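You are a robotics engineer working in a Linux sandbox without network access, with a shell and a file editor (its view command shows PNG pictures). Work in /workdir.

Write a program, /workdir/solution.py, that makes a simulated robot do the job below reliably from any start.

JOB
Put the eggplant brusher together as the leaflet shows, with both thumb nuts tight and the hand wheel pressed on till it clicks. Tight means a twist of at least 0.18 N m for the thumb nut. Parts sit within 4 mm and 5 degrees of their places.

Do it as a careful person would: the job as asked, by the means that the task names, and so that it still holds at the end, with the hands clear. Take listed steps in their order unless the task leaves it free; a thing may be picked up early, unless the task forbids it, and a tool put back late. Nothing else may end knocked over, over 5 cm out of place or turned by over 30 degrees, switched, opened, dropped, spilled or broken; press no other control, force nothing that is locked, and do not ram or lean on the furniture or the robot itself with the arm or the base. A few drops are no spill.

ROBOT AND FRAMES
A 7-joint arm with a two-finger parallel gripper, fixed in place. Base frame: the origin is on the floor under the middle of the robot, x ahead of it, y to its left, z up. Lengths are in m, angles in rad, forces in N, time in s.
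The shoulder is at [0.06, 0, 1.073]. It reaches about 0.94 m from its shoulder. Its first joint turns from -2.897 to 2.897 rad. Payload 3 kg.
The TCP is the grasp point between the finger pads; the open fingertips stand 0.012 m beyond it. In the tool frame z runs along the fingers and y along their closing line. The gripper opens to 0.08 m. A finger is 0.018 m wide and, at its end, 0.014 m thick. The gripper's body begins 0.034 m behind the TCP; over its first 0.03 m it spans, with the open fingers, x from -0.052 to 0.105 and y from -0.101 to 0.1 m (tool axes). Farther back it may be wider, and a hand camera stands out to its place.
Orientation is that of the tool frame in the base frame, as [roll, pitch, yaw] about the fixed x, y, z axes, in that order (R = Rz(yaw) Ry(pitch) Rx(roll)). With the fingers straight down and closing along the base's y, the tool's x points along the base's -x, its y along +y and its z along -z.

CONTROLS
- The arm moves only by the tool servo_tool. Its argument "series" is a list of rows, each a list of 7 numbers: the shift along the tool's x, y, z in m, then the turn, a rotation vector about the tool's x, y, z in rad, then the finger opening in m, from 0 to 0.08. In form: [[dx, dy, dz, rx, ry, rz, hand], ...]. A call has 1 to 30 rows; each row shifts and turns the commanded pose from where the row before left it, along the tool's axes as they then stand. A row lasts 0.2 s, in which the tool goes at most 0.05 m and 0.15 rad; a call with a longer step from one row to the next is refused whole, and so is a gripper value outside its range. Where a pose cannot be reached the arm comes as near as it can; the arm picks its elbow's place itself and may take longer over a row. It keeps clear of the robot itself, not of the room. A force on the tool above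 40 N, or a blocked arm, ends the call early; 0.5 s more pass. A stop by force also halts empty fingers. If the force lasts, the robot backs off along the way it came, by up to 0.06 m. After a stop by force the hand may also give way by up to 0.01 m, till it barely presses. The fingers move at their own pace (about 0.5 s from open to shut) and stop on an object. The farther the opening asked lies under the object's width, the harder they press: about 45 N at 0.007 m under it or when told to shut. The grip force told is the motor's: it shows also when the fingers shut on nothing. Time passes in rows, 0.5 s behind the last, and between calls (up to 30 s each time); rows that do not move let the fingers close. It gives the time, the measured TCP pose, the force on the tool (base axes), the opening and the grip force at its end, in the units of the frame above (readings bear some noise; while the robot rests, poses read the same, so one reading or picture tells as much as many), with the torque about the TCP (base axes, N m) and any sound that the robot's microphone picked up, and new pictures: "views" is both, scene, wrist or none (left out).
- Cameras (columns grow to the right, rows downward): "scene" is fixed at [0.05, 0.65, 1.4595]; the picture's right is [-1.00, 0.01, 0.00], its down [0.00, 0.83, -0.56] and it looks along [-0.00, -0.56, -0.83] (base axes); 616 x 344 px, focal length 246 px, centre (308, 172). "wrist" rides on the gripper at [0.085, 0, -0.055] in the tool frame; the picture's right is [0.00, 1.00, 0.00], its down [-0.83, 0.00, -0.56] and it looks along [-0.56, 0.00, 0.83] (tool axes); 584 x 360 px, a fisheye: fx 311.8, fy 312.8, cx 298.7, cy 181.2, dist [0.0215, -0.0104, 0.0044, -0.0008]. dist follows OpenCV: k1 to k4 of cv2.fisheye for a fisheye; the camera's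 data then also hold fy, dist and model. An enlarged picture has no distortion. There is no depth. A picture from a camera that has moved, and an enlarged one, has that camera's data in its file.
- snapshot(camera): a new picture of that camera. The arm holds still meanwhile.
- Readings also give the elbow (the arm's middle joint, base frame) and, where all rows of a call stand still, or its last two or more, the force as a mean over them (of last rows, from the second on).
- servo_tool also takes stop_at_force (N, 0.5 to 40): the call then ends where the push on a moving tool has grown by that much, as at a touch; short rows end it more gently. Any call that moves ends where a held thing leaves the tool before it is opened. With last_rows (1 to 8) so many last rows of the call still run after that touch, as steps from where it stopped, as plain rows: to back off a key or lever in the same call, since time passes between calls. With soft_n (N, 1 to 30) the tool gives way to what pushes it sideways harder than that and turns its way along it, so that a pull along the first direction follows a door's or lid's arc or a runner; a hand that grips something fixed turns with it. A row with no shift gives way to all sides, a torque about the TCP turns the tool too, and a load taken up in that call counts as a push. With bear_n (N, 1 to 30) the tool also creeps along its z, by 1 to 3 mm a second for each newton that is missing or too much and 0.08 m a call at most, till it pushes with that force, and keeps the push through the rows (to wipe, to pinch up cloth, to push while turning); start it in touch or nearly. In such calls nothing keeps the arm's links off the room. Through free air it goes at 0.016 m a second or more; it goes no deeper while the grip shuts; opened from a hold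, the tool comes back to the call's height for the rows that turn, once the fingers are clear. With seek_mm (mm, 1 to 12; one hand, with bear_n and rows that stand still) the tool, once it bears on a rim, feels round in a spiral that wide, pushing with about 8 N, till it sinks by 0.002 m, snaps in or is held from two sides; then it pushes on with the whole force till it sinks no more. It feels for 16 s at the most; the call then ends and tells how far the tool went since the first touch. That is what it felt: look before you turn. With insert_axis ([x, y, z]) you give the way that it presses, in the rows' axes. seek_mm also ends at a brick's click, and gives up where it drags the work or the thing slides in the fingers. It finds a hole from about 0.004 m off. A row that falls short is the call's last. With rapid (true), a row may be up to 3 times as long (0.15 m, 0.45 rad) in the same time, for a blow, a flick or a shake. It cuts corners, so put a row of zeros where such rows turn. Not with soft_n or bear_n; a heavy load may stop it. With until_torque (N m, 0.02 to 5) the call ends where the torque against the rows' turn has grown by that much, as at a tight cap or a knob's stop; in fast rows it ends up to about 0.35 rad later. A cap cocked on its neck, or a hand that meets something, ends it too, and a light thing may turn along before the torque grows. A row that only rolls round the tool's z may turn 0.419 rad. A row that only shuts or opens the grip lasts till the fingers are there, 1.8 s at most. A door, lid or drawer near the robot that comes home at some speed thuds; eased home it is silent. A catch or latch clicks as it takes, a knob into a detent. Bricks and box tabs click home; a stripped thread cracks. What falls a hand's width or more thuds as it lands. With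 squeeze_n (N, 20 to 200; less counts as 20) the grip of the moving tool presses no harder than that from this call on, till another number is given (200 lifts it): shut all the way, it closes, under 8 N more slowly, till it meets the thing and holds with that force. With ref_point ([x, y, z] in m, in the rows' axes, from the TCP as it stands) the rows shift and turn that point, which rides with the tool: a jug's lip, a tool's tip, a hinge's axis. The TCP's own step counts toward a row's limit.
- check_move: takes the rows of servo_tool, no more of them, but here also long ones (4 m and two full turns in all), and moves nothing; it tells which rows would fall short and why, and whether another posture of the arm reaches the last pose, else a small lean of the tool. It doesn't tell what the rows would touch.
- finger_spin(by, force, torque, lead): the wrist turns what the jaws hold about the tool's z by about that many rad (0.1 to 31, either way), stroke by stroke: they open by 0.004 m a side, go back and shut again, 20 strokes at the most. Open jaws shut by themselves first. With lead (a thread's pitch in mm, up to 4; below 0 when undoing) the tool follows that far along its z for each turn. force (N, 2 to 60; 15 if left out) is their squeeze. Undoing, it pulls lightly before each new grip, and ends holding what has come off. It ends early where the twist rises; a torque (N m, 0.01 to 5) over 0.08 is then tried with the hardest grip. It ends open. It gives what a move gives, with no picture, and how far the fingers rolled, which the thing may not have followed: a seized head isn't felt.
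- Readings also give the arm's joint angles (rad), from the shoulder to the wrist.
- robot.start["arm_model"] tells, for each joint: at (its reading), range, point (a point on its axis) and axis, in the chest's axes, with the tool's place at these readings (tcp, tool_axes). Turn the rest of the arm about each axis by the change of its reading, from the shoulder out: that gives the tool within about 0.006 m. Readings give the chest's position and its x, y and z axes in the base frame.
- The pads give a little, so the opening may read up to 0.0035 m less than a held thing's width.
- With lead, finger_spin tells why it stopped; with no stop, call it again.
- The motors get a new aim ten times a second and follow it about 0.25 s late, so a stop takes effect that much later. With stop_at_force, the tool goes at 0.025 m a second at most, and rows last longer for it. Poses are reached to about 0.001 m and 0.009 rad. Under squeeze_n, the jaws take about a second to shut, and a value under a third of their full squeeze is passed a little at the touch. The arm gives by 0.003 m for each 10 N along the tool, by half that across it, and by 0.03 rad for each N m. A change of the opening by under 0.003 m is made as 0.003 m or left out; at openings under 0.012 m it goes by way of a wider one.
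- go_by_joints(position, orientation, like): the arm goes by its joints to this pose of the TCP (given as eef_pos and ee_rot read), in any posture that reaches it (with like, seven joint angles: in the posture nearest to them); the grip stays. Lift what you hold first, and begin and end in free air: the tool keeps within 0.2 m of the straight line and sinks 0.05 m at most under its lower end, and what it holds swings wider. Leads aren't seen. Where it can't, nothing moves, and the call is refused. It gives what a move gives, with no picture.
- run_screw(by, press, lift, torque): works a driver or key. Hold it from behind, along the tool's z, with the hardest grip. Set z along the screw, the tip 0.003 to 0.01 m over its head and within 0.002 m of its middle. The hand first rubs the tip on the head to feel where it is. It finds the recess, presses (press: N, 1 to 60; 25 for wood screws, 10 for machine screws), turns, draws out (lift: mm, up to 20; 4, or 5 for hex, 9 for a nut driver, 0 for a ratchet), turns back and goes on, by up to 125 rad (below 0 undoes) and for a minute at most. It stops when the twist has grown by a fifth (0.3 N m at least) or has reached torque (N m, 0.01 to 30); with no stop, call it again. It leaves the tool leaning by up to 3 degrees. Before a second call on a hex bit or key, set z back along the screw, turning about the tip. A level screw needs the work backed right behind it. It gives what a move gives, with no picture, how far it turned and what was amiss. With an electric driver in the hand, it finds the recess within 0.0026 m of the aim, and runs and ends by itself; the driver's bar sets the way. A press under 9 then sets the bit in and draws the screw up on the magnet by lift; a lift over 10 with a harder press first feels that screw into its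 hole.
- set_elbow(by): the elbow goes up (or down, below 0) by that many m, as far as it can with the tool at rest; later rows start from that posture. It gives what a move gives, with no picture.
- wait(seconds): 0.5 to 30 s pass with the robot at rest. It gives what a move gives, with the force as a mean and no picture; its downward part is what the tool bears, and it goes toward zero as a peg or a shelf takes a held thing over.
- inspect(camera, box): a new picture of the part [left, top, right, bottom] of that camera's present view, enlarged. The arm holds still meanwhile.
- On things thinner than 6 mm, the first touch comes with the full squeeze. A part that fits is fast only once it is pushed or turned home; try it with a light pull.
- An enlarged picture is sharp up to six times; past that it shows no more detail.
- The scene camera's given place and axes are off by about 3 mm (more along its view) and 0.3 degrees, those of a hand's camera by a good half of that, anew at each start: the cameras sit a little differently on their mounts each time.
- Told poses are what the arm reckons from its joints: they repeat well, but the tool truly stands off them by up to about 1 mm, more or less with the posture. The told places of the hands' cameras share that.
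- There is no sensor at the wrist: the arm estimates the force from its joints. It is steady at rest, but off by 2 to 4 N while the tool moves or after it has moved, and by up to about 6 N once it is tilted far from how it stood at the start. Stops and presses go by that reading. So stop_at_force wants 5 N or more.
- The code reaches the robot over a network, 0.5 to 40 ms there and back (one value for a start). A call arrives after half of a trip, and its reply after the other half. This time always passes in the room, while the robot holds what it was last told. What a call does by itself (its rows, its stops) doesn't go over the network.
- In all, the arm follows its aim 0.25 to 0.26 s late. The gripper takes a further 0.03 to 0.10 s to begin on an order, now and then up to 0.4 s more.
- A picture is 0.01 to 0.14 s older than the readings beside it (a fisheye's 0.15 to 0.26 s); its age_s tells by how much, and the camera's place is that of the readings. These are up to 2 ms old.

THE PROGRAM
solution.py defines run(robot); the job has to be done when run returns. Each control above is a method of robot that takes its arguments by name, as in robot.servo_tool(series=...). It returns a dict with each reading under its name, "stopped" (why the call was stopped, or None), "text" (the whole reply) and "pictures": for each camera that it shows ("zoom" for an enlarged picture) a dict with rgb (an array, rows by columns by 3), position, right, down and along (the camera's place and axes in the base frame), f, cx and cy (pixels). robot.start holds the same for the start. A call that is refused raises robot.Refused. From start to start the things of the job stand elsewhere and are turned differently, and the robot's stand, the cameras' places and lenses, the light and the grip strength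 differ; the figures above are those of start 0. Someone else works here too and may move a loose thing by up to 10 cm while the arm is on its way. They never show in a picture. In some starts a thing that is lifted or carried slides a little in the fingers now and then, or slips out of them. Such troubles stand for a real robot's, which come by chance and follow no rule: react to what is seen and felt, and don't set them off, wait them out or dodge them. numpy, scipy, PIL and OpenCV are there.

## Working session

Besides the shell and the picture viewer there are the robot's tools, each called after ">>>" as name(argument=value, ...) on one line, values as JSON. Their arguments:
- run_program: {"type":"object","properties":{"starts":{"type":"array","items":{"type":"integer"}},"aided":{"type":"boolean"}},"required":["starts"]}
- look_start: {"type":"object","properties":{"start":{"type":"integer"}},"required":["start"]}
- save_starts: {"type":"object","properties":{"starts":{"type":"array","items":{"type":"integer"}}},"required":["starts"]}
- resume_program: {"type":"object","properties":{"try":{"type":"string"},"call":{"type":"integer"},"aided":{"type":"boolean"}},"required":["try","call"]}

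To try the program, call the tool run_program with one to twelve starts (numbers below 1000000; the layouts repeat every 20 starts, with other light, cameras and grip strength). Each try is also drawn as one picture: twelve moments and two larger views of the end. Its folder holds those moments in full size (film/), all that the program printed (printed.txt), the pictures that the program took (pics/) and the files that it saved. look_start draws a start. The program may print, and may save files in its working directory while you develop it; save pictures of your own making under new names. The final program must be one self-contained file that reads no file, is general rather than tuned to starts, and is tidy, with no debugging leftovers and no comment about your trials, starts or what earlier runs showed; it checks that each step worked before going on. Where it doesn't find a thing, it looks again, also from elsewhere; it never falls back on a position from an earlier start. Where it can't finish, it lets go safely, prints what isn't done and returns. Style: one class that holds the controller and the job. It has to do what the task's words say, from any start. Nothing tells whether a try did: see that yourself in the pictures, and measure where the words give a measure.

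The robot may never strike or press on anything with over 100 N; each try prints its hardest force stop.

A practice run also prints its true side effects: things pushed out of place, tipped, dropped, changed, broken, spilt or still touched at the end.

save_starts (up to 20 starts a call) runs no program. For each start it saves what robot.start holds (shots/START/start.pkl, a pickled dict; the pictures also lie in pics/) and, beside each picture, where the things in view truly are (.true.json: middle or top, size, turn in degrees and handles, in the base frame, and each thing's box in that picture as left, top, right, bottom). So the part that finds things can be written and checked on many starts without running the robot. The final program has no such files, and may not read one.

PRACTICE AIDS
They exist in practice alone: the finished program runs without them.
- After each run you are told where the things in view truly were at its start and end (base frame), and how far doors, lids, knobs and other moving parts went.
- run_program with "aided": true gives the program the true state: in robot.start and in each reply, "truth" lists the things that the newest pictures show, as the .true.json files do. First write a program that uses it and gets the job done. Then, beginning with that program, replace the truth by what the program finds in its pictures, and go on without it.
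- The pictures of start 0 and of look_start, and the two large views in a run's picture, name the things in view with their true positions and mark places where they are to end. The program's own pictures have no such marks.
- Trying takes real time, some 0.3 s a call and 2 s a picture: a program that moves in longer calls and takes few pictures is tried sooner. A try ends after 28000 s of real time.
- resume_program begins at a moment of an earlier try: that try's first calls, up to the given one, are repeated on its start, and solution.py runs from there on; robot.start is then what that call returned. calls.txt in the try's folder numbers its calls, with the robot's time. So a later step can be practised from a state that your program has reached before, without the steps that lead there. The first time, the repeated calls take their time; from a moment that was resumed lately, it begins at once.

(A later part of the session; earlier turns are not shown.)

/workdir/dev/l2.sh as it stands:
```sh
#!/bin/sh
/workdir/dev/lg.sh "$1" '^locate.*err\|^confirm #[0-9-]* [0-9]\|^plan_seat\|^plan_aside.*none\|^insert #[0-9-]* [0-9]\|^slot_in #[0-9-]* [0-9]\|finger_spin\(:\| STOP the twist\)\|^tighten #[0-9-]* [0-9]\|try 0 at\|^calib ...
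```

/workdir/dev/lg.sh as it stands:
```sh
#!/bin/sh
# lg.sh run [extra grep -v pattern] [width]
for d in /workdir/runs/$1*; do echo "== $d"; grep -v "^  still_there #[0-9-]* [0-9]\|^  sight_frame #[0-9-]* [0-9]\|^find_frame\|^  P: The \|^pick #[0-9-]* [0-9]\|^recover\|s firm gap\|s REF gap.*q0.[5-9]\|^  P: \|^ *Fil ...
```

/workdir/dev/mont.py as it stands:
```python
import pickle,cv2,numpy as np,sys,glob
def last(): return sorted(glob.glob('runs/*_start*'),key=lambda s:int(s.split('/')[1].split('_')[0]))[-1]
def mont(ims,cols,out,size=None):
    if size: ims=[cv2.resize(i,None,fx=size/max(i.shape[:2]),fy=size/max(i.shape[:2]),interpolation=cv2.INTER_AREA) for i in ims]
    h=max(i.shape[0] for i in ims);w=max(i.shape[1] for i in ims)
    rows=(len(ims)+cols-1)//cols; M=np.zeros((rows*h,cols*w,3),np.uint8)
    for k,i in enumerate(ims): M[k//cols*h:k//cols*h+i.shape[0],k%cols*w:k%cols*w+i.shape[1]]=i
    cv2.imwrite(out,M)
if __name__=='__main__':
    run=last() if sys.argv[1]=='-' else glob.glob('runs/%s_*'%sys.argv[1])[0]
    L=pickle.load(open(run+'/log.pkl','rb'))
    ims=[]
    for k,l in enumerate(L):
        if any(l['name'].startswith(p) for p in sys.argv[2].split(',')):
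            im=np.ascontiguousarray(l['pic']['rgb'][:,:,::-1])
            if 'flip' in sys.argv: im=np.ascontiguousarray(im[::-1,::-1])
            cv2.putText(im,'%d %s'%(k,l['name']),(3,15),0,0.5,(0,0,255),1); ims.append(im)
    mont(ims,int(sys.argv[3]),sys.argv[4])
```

```bash
cd /workdir && wc -l dev/*.py && cat dev/c_vision.py
```

```text
   171 dev/a_geometry.py
   199 dev/b_parts.py
    87 dev/base.py
   427 dev/c_vision.py
    23 dev/cs.py
  1107 dev/d_job.py
    23 dev/e1.py
    21 dev/e2.py
     6 dev/ed.py
    80 dev/feas.py
    28 dev/geo.py
   120 dev/hook.py
    13 dev/lay.py
    14 dev/m1.py
    10 dev/m2.py
    13 dev/m3.py
    26 dev/m4.py
    22 dev/m5.py
    12 dev/m6.py
    33 dev/m7.py
    18 dev/mont.py
    32 dev/off.py
    13 dev/plot.py
    21 dev/sheet.py
    12 dev/show.py
    20 dev/sim.py
    19 dev/sim2.py
  1904 dev/src.py
     5 dev/t1.py
    14 dev/t2.py
    18 dev/t3.py
    14 dev/t4.py
    12 dev/t5.py
     8 dev/t6.py
    10 dev/tg.py
    27 dev/th.py
    43 dev/tl.py
    14 dev/tv.py
   115 dev/vis.py
    22 dev/x_collect.py
    16 dev/x_drag.py
    13 dev/x_slow.py
    12 dev/x_spin.py
  4817 total

# ---------------------------------------------------------------- vision

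FOUND = 0.52  # the score from which a fit counts as the thing
FREE = (15, 15, 15, 20, 20, 20)  # spreads of a fit: mm along, degrees about x, y, z
LOOSE = (8, 8, 6, 15, 15, 10)
LEVEL = (8, 8, 0.5, 0.1, 0.1, 5)
KNOWN = (2, 2, 1, 2, 2, 2)
STANDING = (2, 2, 0.1, 0.05, 0.05, 1)


def white_balance(rgb):
    """Channel gains that give the blue bench its standard colour; None if too little of it shows."""
    pixels = cv2.blur(rgb, (5, 5))[::3, ::3].reshape(-1, 3).astype(np.float32) + 1
    bright = pixels[pixels.min(1) >= np.percentile(pixels.min(1), 80)]
    r, g, b = (pixels / np.median(bright, 0)).T
    blue = (b > 1.2 * r) & (b < 1.9 * r) & (g > 1.08 * r) & (b > g) & (b > 0.25)
    return np.float32([0.375, 0.46, 0.53]) / np.median(pixels[blue], 0) if blue.mean() > 0.03 else None


def colour_masks(rgb, gains):
    balanced = cv2.GaussianBlur(rgb.astype(np.float32), (0, 0), 1.0) * gains
    h, s, v = cv2.split(cv2.cvtColor(balanced, cv2.COLOR_RGB2HSV))
    printed = np.uint8(((h > 85) & (h < 130) | (h > 245) & (h < 310)) & (s > 0.25))
    cv2.drawContours(printed, cv2.findContours(printed, cv2.RETR_EXTERNAL, cv2.CHAIN_APPROX_SIMPLE)[0], -1, 1, -1)
    yellow = (h > 37) & (h < 85) & ((s > 0.42) | (s > 0.2) & (v > 0.85))
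    dark = (v < 0.7) & (s < 0.12) | (v < 0.42) & (s < 0.17) | (v < 0.25) & (s < 0.25) | (v < 0.15) & (s < 0.45)
    glare = rgb[..., :2].min(2) > 222
    labels = cv2.connectedComponents(np.uint8(glare))[1]
    gleam = glare & ~np.isin(labels, np.r_[labels[[0, -1]].ravel(), labels[:, [0, -1]].ravel()])
    vague = glare | (v < 0.22) | (h > 85) & (h < 130) & (s > 0.5)  # glare, deep shade and mirrored green
    return {
        "green": (h > 130) & (h < 180) & (s > 0.25),
        "yellow": yellow,
        "brass": yellow | ((h < 120) & (s > 0.72) | gleam) & (printed == 0),  # it mirrors what is around it
        "orange": (h > 20) & (h < 37) & (s > 0.6) | (h > 15) & (h < 22) & (s > 0.45),
        "red": ((h < 12) | (h > 340)) & (s > 0.3) | (h < 20) & (s > 0.55),
        "wood": (h > 15) & (h < 42) & (s > 0.22) & (s < 0.62),
        "dark": cv2.morphologyEx(np.uint8(dark), cv2.MORPH_OPEN, np.ones((5, 5), np.uint8)) > 0,
        "white": (s < 0.17) & (v > 0.25),
        "bench": (h > 185) & (h < 230) & (s > 0.18) & (v > 0.22),
        "print": printed > 0,
        "maybe": vague,
        "maybe orange": vague | (h > 8) & (h < 28) & (s > 0.25),  # what is behind the guard shows through
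        "any": v >= 0,
    }


def doubtful(view, colour):
    """Where a view can't tell whether a thing of some colour is there."""
    return view.masks.get("maybe " + colour, view.masks["maybe"])


def make_view(picture, gains, mount, near):
    """A pinhole picture with its camera; mount corrects the camera's told pose, near are the hand's blocks."""
    axes = np.array([picture["right"], picture["down"], picture["along"]]).T
    told = pose(picture["position"], turn(turn_vector(axes)))
    rgb = picture["rgb"]
    return Bag(told=told, T=told @ mount, f=picture["f"], centre=np.array([picture["cx"], picture["cy"]]) - 0.5,
               rgb=rgb, tone=cv2.GaussianBlur(np.sqrt(rgb.astype(np.float32) + 4), (0, 0), 0.8),
               masks=colour_masks(rgb, gains), shape=rgb.shape[:2], near=near, field=np.ones(rgb.shape[:2], bool))


def project(view, points):
    q = (points - view.T[:3, 3]) @ view.T[:3, :3]
    return view.centre + view.f * q[..., :2] / np.maximum(q[..., 2:], 5 * MM)


def on_level(view, pixels, height):
    """Where the rays of the pixels meet a level plane."""
    flat = (np.asarray(pixels) - view.centre) / view.f
    rays = np.concatenate([flat, np.ones_like(flat[..., :1])], -1) @ view.T[:3, :3].T
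    return view.T[:3, 3] + rays * (height - view.T[2, 3]) / np.minimum(rays[..., 2:], -0.05)


def in_picture(view, pixels, margin=0):
    return ((pixels >= margin) & (pixels <= np.array(view.shape[::-1]) - 1 - margin)).all(-1)


def pixels_per_m(view, point):
    return view.f / max((point - view.T[:3, 3]) @ view.T[:3, 2], 0.03)


def has_colour(views, colour, points):
    """Which points show the colour in one of the views."""
    found = np.zeros(points.shape[:-1], bool)
    for view in views:
        pixels = project(view, points)
        inside = in_picture(view, pixels)
        u, v = np.round(pixels[inside]).astype(int).T
        found[inside] |= view.masks[colour][v, u]
    return found


def paint(shape, outlines):
    """A mask of the convex hulls of some sets of pixels."""
    mask = np.zeros(shape, np.uint8)
    for pixels in outlines:
        cv2.fillConvexPoly(mask, cv2.convexHull(np.int32(np.clip(pixels, -4000, 4000) * 8)), 1, shift=3)
    return mask > 0


def outlines(view, kind, T):
    return [project(view, apply(T, solid.corners)) for solid in kind.painted]


def evidence(view, kind, others, floor):
    """Where a view shows the kind's colour and no other thing claims it, and where it plainly doesn't."""
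    corners = block_corners(gather([(view.near, np.eye(4))] + [(t.kind.blocks, t.T) for t in others]))
    ahead = ((corners - view.T[:3, 3]) @ view.T[:3, 2]).min(1) > 5 * MM
    covered = paint(view.shape, project(view, corners[ahead & (corners[..., 2].max(1) > floor)]))
    coloured = np.any([view.masks[colour] for colour in kind.colours], 0)
    own = coloured & ~paint(view.shape, project(view, block_corners(view.near)))
    for colour in {t.kind.colour for t in others}:
        own &= ~(view.masks[colour] & paint(view.shape, [o for t in others if t.kind.colour == colour
                                                         for o in outlines(view, t.kind, t.T)]))
    return own, ~coloured & ~covered & ~doubtful(view, kind.colour)


def stamp(view, kind, T, scale):
    """The outline of a thing, filled, and a band round it, at a scale of the picture; with their corner pixel."""
    pixels = [(o + 0.5) * scale - 0.5 for o in outlines(view, kind, T)]
    band = max(2, int(round(4 * MM * scale * pixels_per_m(view, T[:3, 3]))))
    corner = np.floor(np.vstack(pixels).min(0)).astype(int) - band - 1
    size = np.minimum(np.ceil(np.vstack(pixels).max(0)).astype(int) + band + 2 - corner, 400)
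    inside = paint(tuple(size[::-1]), [p - corner for p in pixels]).astype(np.float32)
    rim = cv2.dilate(inside, np.ones((2 * band + 1,) * 2, np.uint8)) - inside
    return inside / max(inside.sum(), 1), rim / max(rim.sum(), 1), corner


def shrink(view, kind, others, level):
    """The evidence of a view, scaled down to what the kind's size calls for."""
    across = kind.size * pixels_per_m(view, on_level(view, view.centre, level))
    side = int(np.clip((45 + 150 * kind.size) / across, 0.1, 1) * view.shape[1])
    scale = side / view.shape[1]
    size = (side, int(round(view.shape[0] * scale)))
    own, lacking = (cv2.resize(m.astype(np.float32), size, interpolation=cv2.INTER_AREA)
                    for m in evidence(view, kind, others, level + 10 * MM))
    return Bag(view=view, scale=scale, own=own, lacking=lacking, whole=np.ones_like(own))


def window(image, corner, shape):
    return cv2.warpAffine(image, np.float32([[1, 0, -corner[0]], [0, 1, -corner[1]]]), shape[::-1],
                          flags=cv2.INTER_NEAREST)


def agreement(maps, kind, T):
    """How well the colour fills the thing's outline and stops there (up to 1), and how much of it shows."""
    total = seen = 0.0
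    for m in maps:
        if (apply(T, kind.middle) - m.view.T[:3, 3]) @ m.view.T[:3, 2] < 0.03:
            continue
        inside, rim, corner = stamp(m.view, kind, T, m.scale)
        own, lacking = window(m.own, corner, inside.shape), window(m.lacking, corner, inside.shape)
        shown = ((own + lacking) * inside).sum()
        spill = (own * rim).sum() / max((window(m.whole, corner, rim.shape) * rim).sum(), 0.05)
        total += ((own - lacking) * inside).sum() - shown * spill
        seen += shown
    return total / max(seen, 0.7), seen


def resting(kind, R, point, level):
    """The pose of a thing that lies on a level with its middle over a point."""
    T = pose((0, 0, 0), R)
    return shifted(T, [*(point - R @ kind.middle)[:2], level - apply(T, kind.corners)[:, 2].min()])


def best_overlap(m, kind, R, point, level, radius):
    """Slides the outline of a thing that lies turned by R over a view, round a point; the best (score, pose)."""
    T = resting(kind, R, point, level)
    reach = int(radius * pixels_per_m(m.view, point) * m.scale) + 2
    inside, rim, corner = stamp(m.view, kind, T, m.scale)
    own, lacking = (window(image, corner - reach, tuple(np.add(inside.shape, 2 * reach))) for image in (m.own, m.lacking))
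    score = cv2.matchTemplate(own - lacking, inside, cv2.TM_CCORR) - cv2.matchTemplate(own, rim, cv2.TM_CCORR)
    _, value, _, at = cv2.minMaxLoc(score)
    middle = apply(T, kind.middle)
    pixel = project(m.view, middle) + (np.array(at) - reach) / m.scale
    return value + favour(kind, T), shifted(T, on_level(m.view, pixel, middle[2]) - middle)


def likely_poses(m, kind, point, level):
    """Distinct poses round a point whose outlines suit a view."""
    found = sorted((best_overlap(m, kind, angles(z=yaw) @ rest, point, level, kind.size / 2) for rest in kind.rests
                    for yaw in range(0, 1 if kind.axis is not None and abs(rest[2, kind.axis]) > 0.9 else kind.yaws, 18)),
                   key=lambda f: -f[0])
    chosen = []
    for value, T in found:
        if len(chosen) < 8 and value > max(found[0][0] - 0.25, 0) and all(attitude_gap(kind, T, c) > 40 for c in chosen):
            chosen.append(max((best_overlap(m, kind, angles(z=yaw) @ T[:3, :3], apply(T, kind.middle), level, kind.size / 10)
                               for yaw in (-8, -4, 0, 4, 8)), key=lambda f: f[0])[1])
    return chosen


def favour(kind, T):
    """A thing most likely lies its usual way."""
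    return 0.05 * (T[2, 2] > 0.95 or kind.axis == 0 and abs(T[2, 0]) < 0.2)


def attitude_gap(kind, A, B):
    """The angle in degrees between two poses of a thing; a round thing's own spin doesn't count."""
    if kind.axis is None:
        return np.degrees(norm(turn_vector(A[:3, :3].T @ B[:3, :3])))
    return np.degrees(np.arccos(np.clip(A[:3, kind.axis] @ B[:3, kind.axis], -1, 1)))


def visible_edges(view, kind, T, around):
    eye = apply(inv(T), view.T[:3, 3])
    toward = unit(eye - kind.points)
    a, b = (toward * kind.first).sum(1), (toward * kind.second).sum(1)
    points = apply(T, kind.points)
    index = np.flatnonzero(np.where(kind.sharp, np.maximum(a, b) > 0.02, a * b < 0)
                           & in_picture(view, project(view, points), 4))
    index = index[~behind_solids(kind.solids, kind.points[index], eye)]
    return index[~behind_blocks(gather([(view.near, np.eye(4))] + around), points[index], view.T[:3, 3])]


def match_edges(view, kind, T, index, reach):
    """For edge points of the model: the offset in pixels to the edge in the picture, its worth and its slope."""
    points = apply(T, kind.points[index])
    pixels = project(view, points)
    along = unit(project(view, points + kind.tangents[index] @ T[:3, :3].T * MM) - pixels)
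    across = np.c_[-along[:, 1], along[:, 0]]
    steps = np.arange(-int(reach) - 4, int(reach) + 5)
    line = np.float32(pixels[:, None] + steps[:, None] * across[:, None])
    tones = sum(cv2.remap(view.tone, line + np.float32(side * along[:, None]), None, cv2.INTER_LINEAR,
                          borderMode=cv2.BORDER_REPLICATE) for side in (-1.5, 0, 1.5)) / 3
    own = cv2.remap(np.uint8(view.masks[kind.colour] | doubtful(view, kind.colour)), line, None, cv2.INTER_NEAREST)
    slope = norm(tones[:, 2:] - tones[:, :-2], axis=2)
    before, here, after = slope[:, :-2], slope[:, 1:-1], slope[:, 2:]
    worth = np.where(cv2.dilate(own, np.ones((1, 7), np.uint8))[:, 2:-2] | kind.bare[index, None], 1.0, 0.3)
    peaks = ((here >= before) & (here > after)) * worth * np.minimum(here, 1.5)
    peaks *= np.exp(-0.5 * (steps[2:-2] / reach) ** 2)
    best = np.arange(len(points)), peaks.argmax(1)
    before, here, after = before[best], here[best], after[best]
    offset = steps[2:-2][best[1]] + np.clip(0.5 * (before - after) / np.minimum(before - 2 * here + after, -1e-6), -0.5, 0.5)
    q = (points - view.T[:3, 3]) @ view.T[:3, :3]
    gradient = (np.c_[across, -(across * q[:, :2]).sum(1) / q[:, 2]] * view.f / q[:, 2:]) @ view.T[:3, :3].T
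    return points, offset, (peaks[best] > 0) * worth[best] * np.clip((here - 0.15) / 0.5, 0, 1), gradient


def fit_edges(views, kind, T, pivot, spread, around, reaches=(5, 3.5, 2.5, 1.5, 1, 0.6, 0.4), mount=None):
    """Moves a pose till the model's edges lie on those of the views; gives it with the share that do.

    spread: how far it may plausibly shift (mm) along and turn (degrees) about the axes of pivot.
    reaches: how far (mm) to look for an edge in each round. With a mount, that is fitted too, in place.
    """
    sigma = np.r_[np.array(spread[:3]) * MM, np.radians(spread[3:]), [] if mount is None else [3 * MM] * 3 + [0.004] * 3]
    x, local, quality = np.zeros(len(sigma)), inv(pivot) @ T, 0.0
    for count, reach in enumerate(reaches):
        if count % 3 == 0:
            shown = [(v, i) for v in views for i in [visible_edges(v, kind, T, around)] if len(i) > 5]
        if not shown:
            break
        rows = []
        for view, index in shown:
            pixels = float(np.clip(reach * MM * pixels_per_m(view, T[:3, 3]), 2, 30))
            points, offset, worth, g = match_edges(view, kind, T, index, pixels)
            A, C = pivot[:3, :3], view.T[:3, :3]
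            rows.append(np.c_[offset, worth, np.full(len(g), pixels), g @ A,
                              np.cross(points - apply(pivot, x[:3]), g) @ A,
                              -g @ C, -np.cross(points - view.T[:3, 3], g) @ C])
        rows = np.vstack(rows)
        offset, worth, pixels, J = rows[:, 0], rows[:, 1], rows[:, 2], rows[:, 3:3 + len(x)]
        step = np.zeros(len(x))
        for share in (1, 2, 3, 3):
            w = worth / (1 + ((offset - J @ step) * share / pixels) ** 2) ** 2 / 4
            step = np.linalg.solve(J.T @ (J * w[:, None]) + np.diag(sigma ** -2), J.T @ (w * offset) - x / sigma ** 2)
        x += step
        T = pivot @ pose(x[:3], turn(x[3:6])) @ local
        quality = float(np.mean(worth * (np.abs(offset - J @ step) < np.maximum(pixels * 0.75, 1.2))))
        if mount is not None:
            mount[:] = mount @ pose(step[6:9], turn(step[9:]))
            for view in views:
                view.T = view.told @ mount
    return unspun(kind, T, pivot @ local), quality


def unspun(kind, T, like):
    """A round thing's pose without the spin about its own axis that it has against another pose."""
    if kind.axis is None:
        return T
    old, new = like[:3, kind.axis], T[:3, kind.axis]
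    return pose(T[:3, 3], turn(unit(np.cross(old, new)) * np.radians(attitude_gap(kind, like, T))) @ like[:3, :3])


def edge_tally(views, kind, T, around):
    """How many edge points of the model the views bear out, and how many should show."""
    matched = count = 0
    for view in views:
        index = visible_edges(view, kind, T, around)
        if len(index):
            reach = max(2.0, 0.8 * MM * pixels_per_m(view, T[:3, 3]))
            _, offset, worth, _ = match_edges(view, kind, T, index, reach)
            matched, count = matched + (worth * (np.abs(offset) < reach)).sum(), count + len(index)
    return np.array([matched, count])


def has_room(kind, T, others):
    """Whether a thing can be at a pose without cutting into another; holders are drawn too coarsely to tell."""
    solid = [(t.kind.blocks, t.T) for t in others if t.kind.colour not in ("wood", "any")]
    return not solid or kind.colour == "wood" or clearance(T[None], kind.blocks, gather(solid))[0] > -0.005


def measure(views, maps, kind, T, others, spread):
    """Fits a lying thing near a pose; the score joins the agreement of its outline and of its edges."""
    around = [(t.kind.blocks, t.T) for t in others]
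    T, quality = fit_edges(views, kind, T, pose(apply(T, kind.middle)), spread, around)
    filled, seen = agreement(maps, kind, T)
    return Bag(T=T, score=(filled + quality) / 2 + favour(kind, T), filled=filled, quality=quality, seen=seen,
               denied=seen > 0.3 and filled * max(0.7 / seen, 1) + 2 * quality < 0.65)


def colour_patches(m, kind, level):
    """Where a view shows most of the kind's colour on the bench, as (amount, map, point)."""
    width = max(3, int(0.6 * kind.size * m.scale * pixels_per_m(m.view, on_level(m.view, m.view.centre, level))))
    own = m.own * cv2.resize(np.float32(m.view.field), m.own.shape[::-1])
    amount = cv2.blur(own, (width, width), borderType=cv2.BORDER_CONSTANT)
    for _ in range(3):
        _, value, _, at = cv2.minMaxLoc(amount)
        cv2.circle(amount, at, int(1.3 * width), 0, -1)
        if value > 0.04:
            yield value, m, on_level(m.view, np.array(at) / m.scale, level + kind.height / 2)


def merit(fit, kind, others):
    return fit.score + 0.1 * min(fit.seen, 1.5) - 0.3 * (not has_room(kind, fit.T, others))


def jostle(views, maps, kind, best, others):
    """Improves a poor fit by trying poses all round it, for a thing may have come to rest at any slant."""
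    chance = np.random.default_rng(0)
    for _ in range(80):
        if best.quality > 0.78 and merit(best, kind, others) > 0.8:
            break
        middle, scale = apply(best.T, kind.middle), chance.uniform(0.3, 1)
        trials = [pose(middle + chance.normal(0, 0.1 * scale * kind.size, 3), turn(chance.normal(0, 0.35 * scale, 3)))
                  @ shifted(best.T, -middle) for _ in range(6)]
        fit = measure(views, maps, kind, max(trials, key=lambda T: agreement(maps, kind, T)[0]), others, FREE)
        best = max(best, fit, key=lambda f: merit(f, kind, others))
    return best


def detect(views, kind, others, level, spread, heights=(0,), guess=None, thorough=False):
    """Searches the views for a thing of a kind, anywhere or near a guess of its pose; the best find, if any."""
    def promise(T):
        filled, seen = agreement(maps, kind, T)
        return filled + favour(kind, T) + 0.1 * min(seen, 1.5)

    maps = [shrink(v, kind, others, level) for v in views]
    patches = sorted((p for m in maps for p in colour_patches(m, kind, level)), key=lambda p: -p[0])
    tried, starts = [], []
    for _, m, point in patches:
        if guess is not None and norm((point - apply(guess, kind.middle))[:2]) > 0.03 + kind.size / 2:
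            continue
        if len(tried) == 6 or sum(norm(point - p) < kind.size / 2 for p in tried) > 1:
            continue
        tried.append(point)
        for T in likely_poses(m, kind, point, level):
            u, v = np.clip(project(m.view, apply(T, kind.middle)), 0, np.array(m.view.shape[::-1]) - 1).astype(int)
            if m.view.field[v, u]:
                ray = m.view.T[:3, 3] - apply(T, kind.middle)
                starts.append(max(((promise(S) - 0.5 * abs(h), S) for h in heights
                                   for S in [shifted(T, ray * h / ray[2])]), key=lambda s: s[0]))
    starts.sort(key=lambda s: -s[0])
    starts = [T for value, T in starts[:6] if value > max(starts[0][0] - 0.2, 0.15)] + [guess] * (guess is not None)
    if not starts:
        return None
    best = max((measure(views, maps, kind, T, others, spread) for T in starts), key=lambda f: merit(f, kind, others))
    if spread is LOOSE and (thorough or 0.3 < best.score < 0.68):
        best = jostle(views, maps, kind, best, others)
    if kind.twin is not None:
        around = [(t.kind.blocks, t.T) for t in others]
        gain = edge_tally(views, kind, best.T @ kind.twin, around) - edge_tally(views, kind, best.T, around)
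        if gain[0] > 0.4 * gain[1]:
            best = measure(views, maps, kind, best.T @ kind.twin, others, spread)
    return best if best.score > FOUND and best.seen > 0.3 and has_room(kind, best.T, others) else None


def follow_hold(view, kind, known, tool, around, doubt, sag):
    """The pose of a thing between the fingers, and the share of its edges that bear it out.

    It counts as still at the known pose unless another fits better by the doubt, and by more the less that
    one lies straight below it. sag: by how many degrees it may hang over sideways.
    """
    def share(T):
        matched, count = edge_tally([view], kind, T, around)
        return matched / max(count, expected, 1)

    def worth(T):
        slide = apply(T @ inv(known), tool[:3, 3]) - tool[:3, 3]
        odd = norm(slide - UP * min(slide[2], 0)) / MM + attitude_gap(kind, T, known) / (1 + sag / 2)
        return share(T) - min(0.015 * odd, 0.12)

    expected = edge_tally([view], kind, known, around)[1]
    firm = fit_edges([view], kind, known, tool, (0.3, 0.3, 0.3, 0.4, 0.5, 0.4), around, (1.5, 1, 0.6))[0]
    starts = [drawn(0, 0, z, angles(x=tip)) for tip, z in product({0, sag, -sag}, (0, 4, 8))]
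    fits = [fit_edges([view], kind, tool @ start @ inv(tool) @ known, tool, (1, 0.5, 3, 1 + sag, 2, 1), around,
                      (3, 2.5, 1.5, 1, 0.6, 0.4))[0] for start in starts]
    starts = [drawn(0, 0, 0, angles(y=swing)) for swing in (0, 8, -8)]
    if max(map(share, fits)) < 0.65:
        starts += [drawn(x, 0, z, angles(y=swing)) for x, z, swing in product((0, 7, -7), (0, 6), (0, 15, -15, 28, -28))]
    fits += [fit_edges([view], kind, tool @ start @ inv(tool) @ known, tool, (4, 0.5, 4, 1 + sag, 8, 1), around)[0]
             for start in starts]
    slid = max(fits, key=worth)
    T = slid if worth(slid) > max(share(firm) + doubt, 0.3) else firm
    return T, share(T)


def bench_points(view, level):
    """Where a view shows the blue bench top."""
    v, u = np.nonzero(cv2.erode(np.uint8(view.masks["bench"]), np.ones((7, 7), np.uint8))[::2, ::2])
    return on_level(view, np.c_[u, v] * 2.0, level)[:, :2]


def find_leaflet(views, centre, back):
    """The pose of the leaflet's lower edge: a white strip with bench before it, behind the centre."""
    best = 0, None
    for skew in np.arange(-12, 12.1, 1.5):
        R = angles(z=skew) @ np.c_[np.cross(back, UP), back, UP]
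        x, y = np.meshgrid(np.arange(-0.5, 0.5, 0.005), np.arange(0.05, 0.4, 0.002))
        points = centre + np.dstack([x, y, 0 * x]) @ R.T
        edge = has_colour(views, "bench", points)[:-3] & has_colour(views, "white", points)[3:]
        _, value, _, (i, j) = cv2.minMaxLoc(cv2.blur(np.float32(edge), (85, 3), borderType=cv2.BORDER_CONSTANT))
        if value > best[0]:
            best = value, pose(points[j + 2, i], R)
    return best[1] if best[0] > 0.25 else None
```

```bash
cd /workdir && dev/l2.sh 035_start275 200 | head -80; ls runs/035_start275 | head -30; cat dev/off.py
```

```text
== /workdir/runs/035_start275
survey #25-53 SETBACK not found: keeper, keeper
 remeasure #69-69 DENIED keeper f-0.09 q0.26 seen 1.46
 remeasure #81-81 DENIED short brush f0.08 q0.24 seen 5.10
survey #53-81 SETBACK not found: short brush, keeper, keeper
survey #81-109 SETBACK not found: keeper
survey #109-137 SETBACK not found: keeper
plan_pull #154-154 worth 9.4 at [-87. -59. 70.] move [28.6 33.1 -0.0 | -0.0 0.0 -7.6]
 remeasure #174-174 DENIED keeper f-0.20 q0.31 seen 1.05
locate #184-191 SETBACK the pan is not where it was
--- dirt pan try 1 at #191
 remeasure #208-208 DENIED keeper f-0.66 q0.41 seen 0.52
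locate #290-297 SETBACK the short brush is not where it was
--- short brush try 1 at #297
 remeasure #307-307 DENIED keeper f-1.01 q0.04 seen 1.16
 remeasure #319-319 DENIED short brush f0.13 q0.14 seen 0.93
still_there #317-319 SETBACK the short brush has been moved
--- short brush try 2 at #321
 remeasure #333-333 DENIED short brush f-0.27 q0.07 seen 0.98
still_there #331-333 SETBACK the short brush has been moved
--- short brush try 3 at #334
locate #334-341 SETBACK the short brush is not where it was
--- short brush try 4 at #341
locate #351-358 SETBACK the short brush is not where it was
--- short brush try 5 at #358
 remeasure #375-375 DENIED keeper f-0.19 q0.16 seen 0.79
locate #368-375 SETBACK the short brush is not where it was
calls 375 cpu 249
calls.txt
d001_survey.jpg
d002_survey.jpg
d003_survey.jpg
d004_survey.jpg
d005_survey.jpg
d006_survey.jpg
d007_survey.jpg
d008_survey.jpg
d009_survey.jpg
d010_survey.jpg
d011_survey.jpg
d012_survey.jpg
d013_survey.jpg
d014_survey.jpg
d015_survey.jpg
d016_survey.jpg
d017_survey.jpg
d018_survey.jpg
d019_survey.jpg
d020_survey.jpg
d021_survey.jpg
d022_survey.jpg
d023_survey.jpg
d024_survey.jpg
d025_survey.jpg
d026_survey.jpg
d027_survey.jpg
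d028_survey.jpg
d029_survey.jpg
import pickle,glob,sys,os,time; sys.path.insert(0,'/workdir/dev')
exec(''.join(open('/workdir/dev/%s.py'%n).read() for n in('a_geometry','b_parts','c_vision','d_job')))
from mont import mont
def raw(run): return pickle.load(open(glob.glob('/workdir/runs/%s*'%run)[0]+'/views.pkl','rb'))
def view_of(d):
    t=d['told']; v=make_view(dict(rgb=d['rgb'],position=t[:3,3],right=t[:3,0],down=t[:3,1],along=t[:3,2],f=d['f'],cx=d['centre'][0]+.5,cy=d['centre'][1]+.5),d['gains'],inv(t)@d['T'],d['near']); v.d=d; return v
def views(run,lo=0,hi=1e9): return [view_of(d) for d in raw(run) if 'rgb' in d and lo<=d['n']<=hi]
def things(v,*but): return [Bag(name=n,kind=PARTS.get(n) or (LEAFLET if n=='leaflet' else ROLLER_REST),T=T,seat=None) for n,T in v.d['things'] if n not in but]
def fmt(T): return '[%s | %s]'%(' '.join('%.1f'%v for v in T[:3,3]*1000),' '.join('%.1f'%v for v in np.degrees(turn_vector(T[:3,:3]))))
def draw(view,items):
    im=np.ascontiguousarray(view.rgb[:,:,::-1]).copy()
    for kind,T,col in items:
        for u in project(view,apply(T,kind.points[visible_edges(view,kind,T,[])])): cv2.circle(im,(int(u[0]*16),int(u[1]*16)),12,col,-1,cv2.LINE_AA,4)
    return im
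def hsv(v): return cv2.cvtColor(cv2.GaussianBlur(v.rgb.astype(np.float32),(0,0),1.0)*v.d['gains'],cv2.COLOR_RGB2HSV)
def load(run,n):
    d=pickle.load(open(glob.glob('/workdir/runs/%s*'%run)[0]+'/state_%d.pkl'%n,'rb')); st=pickle.load(open('/workdir/shots/0/start.pkl','rb'))
    a=Assembler(Bag(start=st)); d.pop('n')
    for t,(T,seat,home,dropped) in zip(a.things,d.pop('things')):
        t.T,t.home,t.dropped=T,home,dropped; t.seat=next((x for x in SEATS if x.name==seat),None)
        if t.seat: a.frame.kind=joined(a.frame.kind,t.kind,home)
    a.leaflet.T=d.pop('leaflet'); a.fixtures=[Bag(name='roller rest',kind=ROLLER_REST,T=T) for T in d.pop('fixtures')]
    a.area=hull(np.vstack([apply(t.T,t.kind.corners) for t in a.things[:-2] if t.T is not None])); d.setdefault('station',a.frame.T); d.pop('centre',0); vars(a).update(d)
    if apply(inv(a.board.T),a.centre)[1]<0: a.board.T=a.board.T@pose(R=angles(z=180))
    return a
def top(a,extra=(),size=400):
    im=np.full((size,size,3),255,np.uint8); C=inv(a.frame.T); s=size/0.7
    px=lambda p:np.int32((apply(C,p)[:,:2]*(1,-1)+(0,-.05))*s+size/2)
    cv2.polylines(im,[px(np.c_[a.outline,np.full(len(a.outline),a.bench)])],True,(255,0,0))
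    for b,T,col in [(t.kind.blocks,t.T,(0,0,0)) for t in a.others()]+list(extra):
        for c in block_corners(gather([(b,T)])): cv2.polylines(im,[cv2.convexHull(px(c))],True,col)
    return im
```

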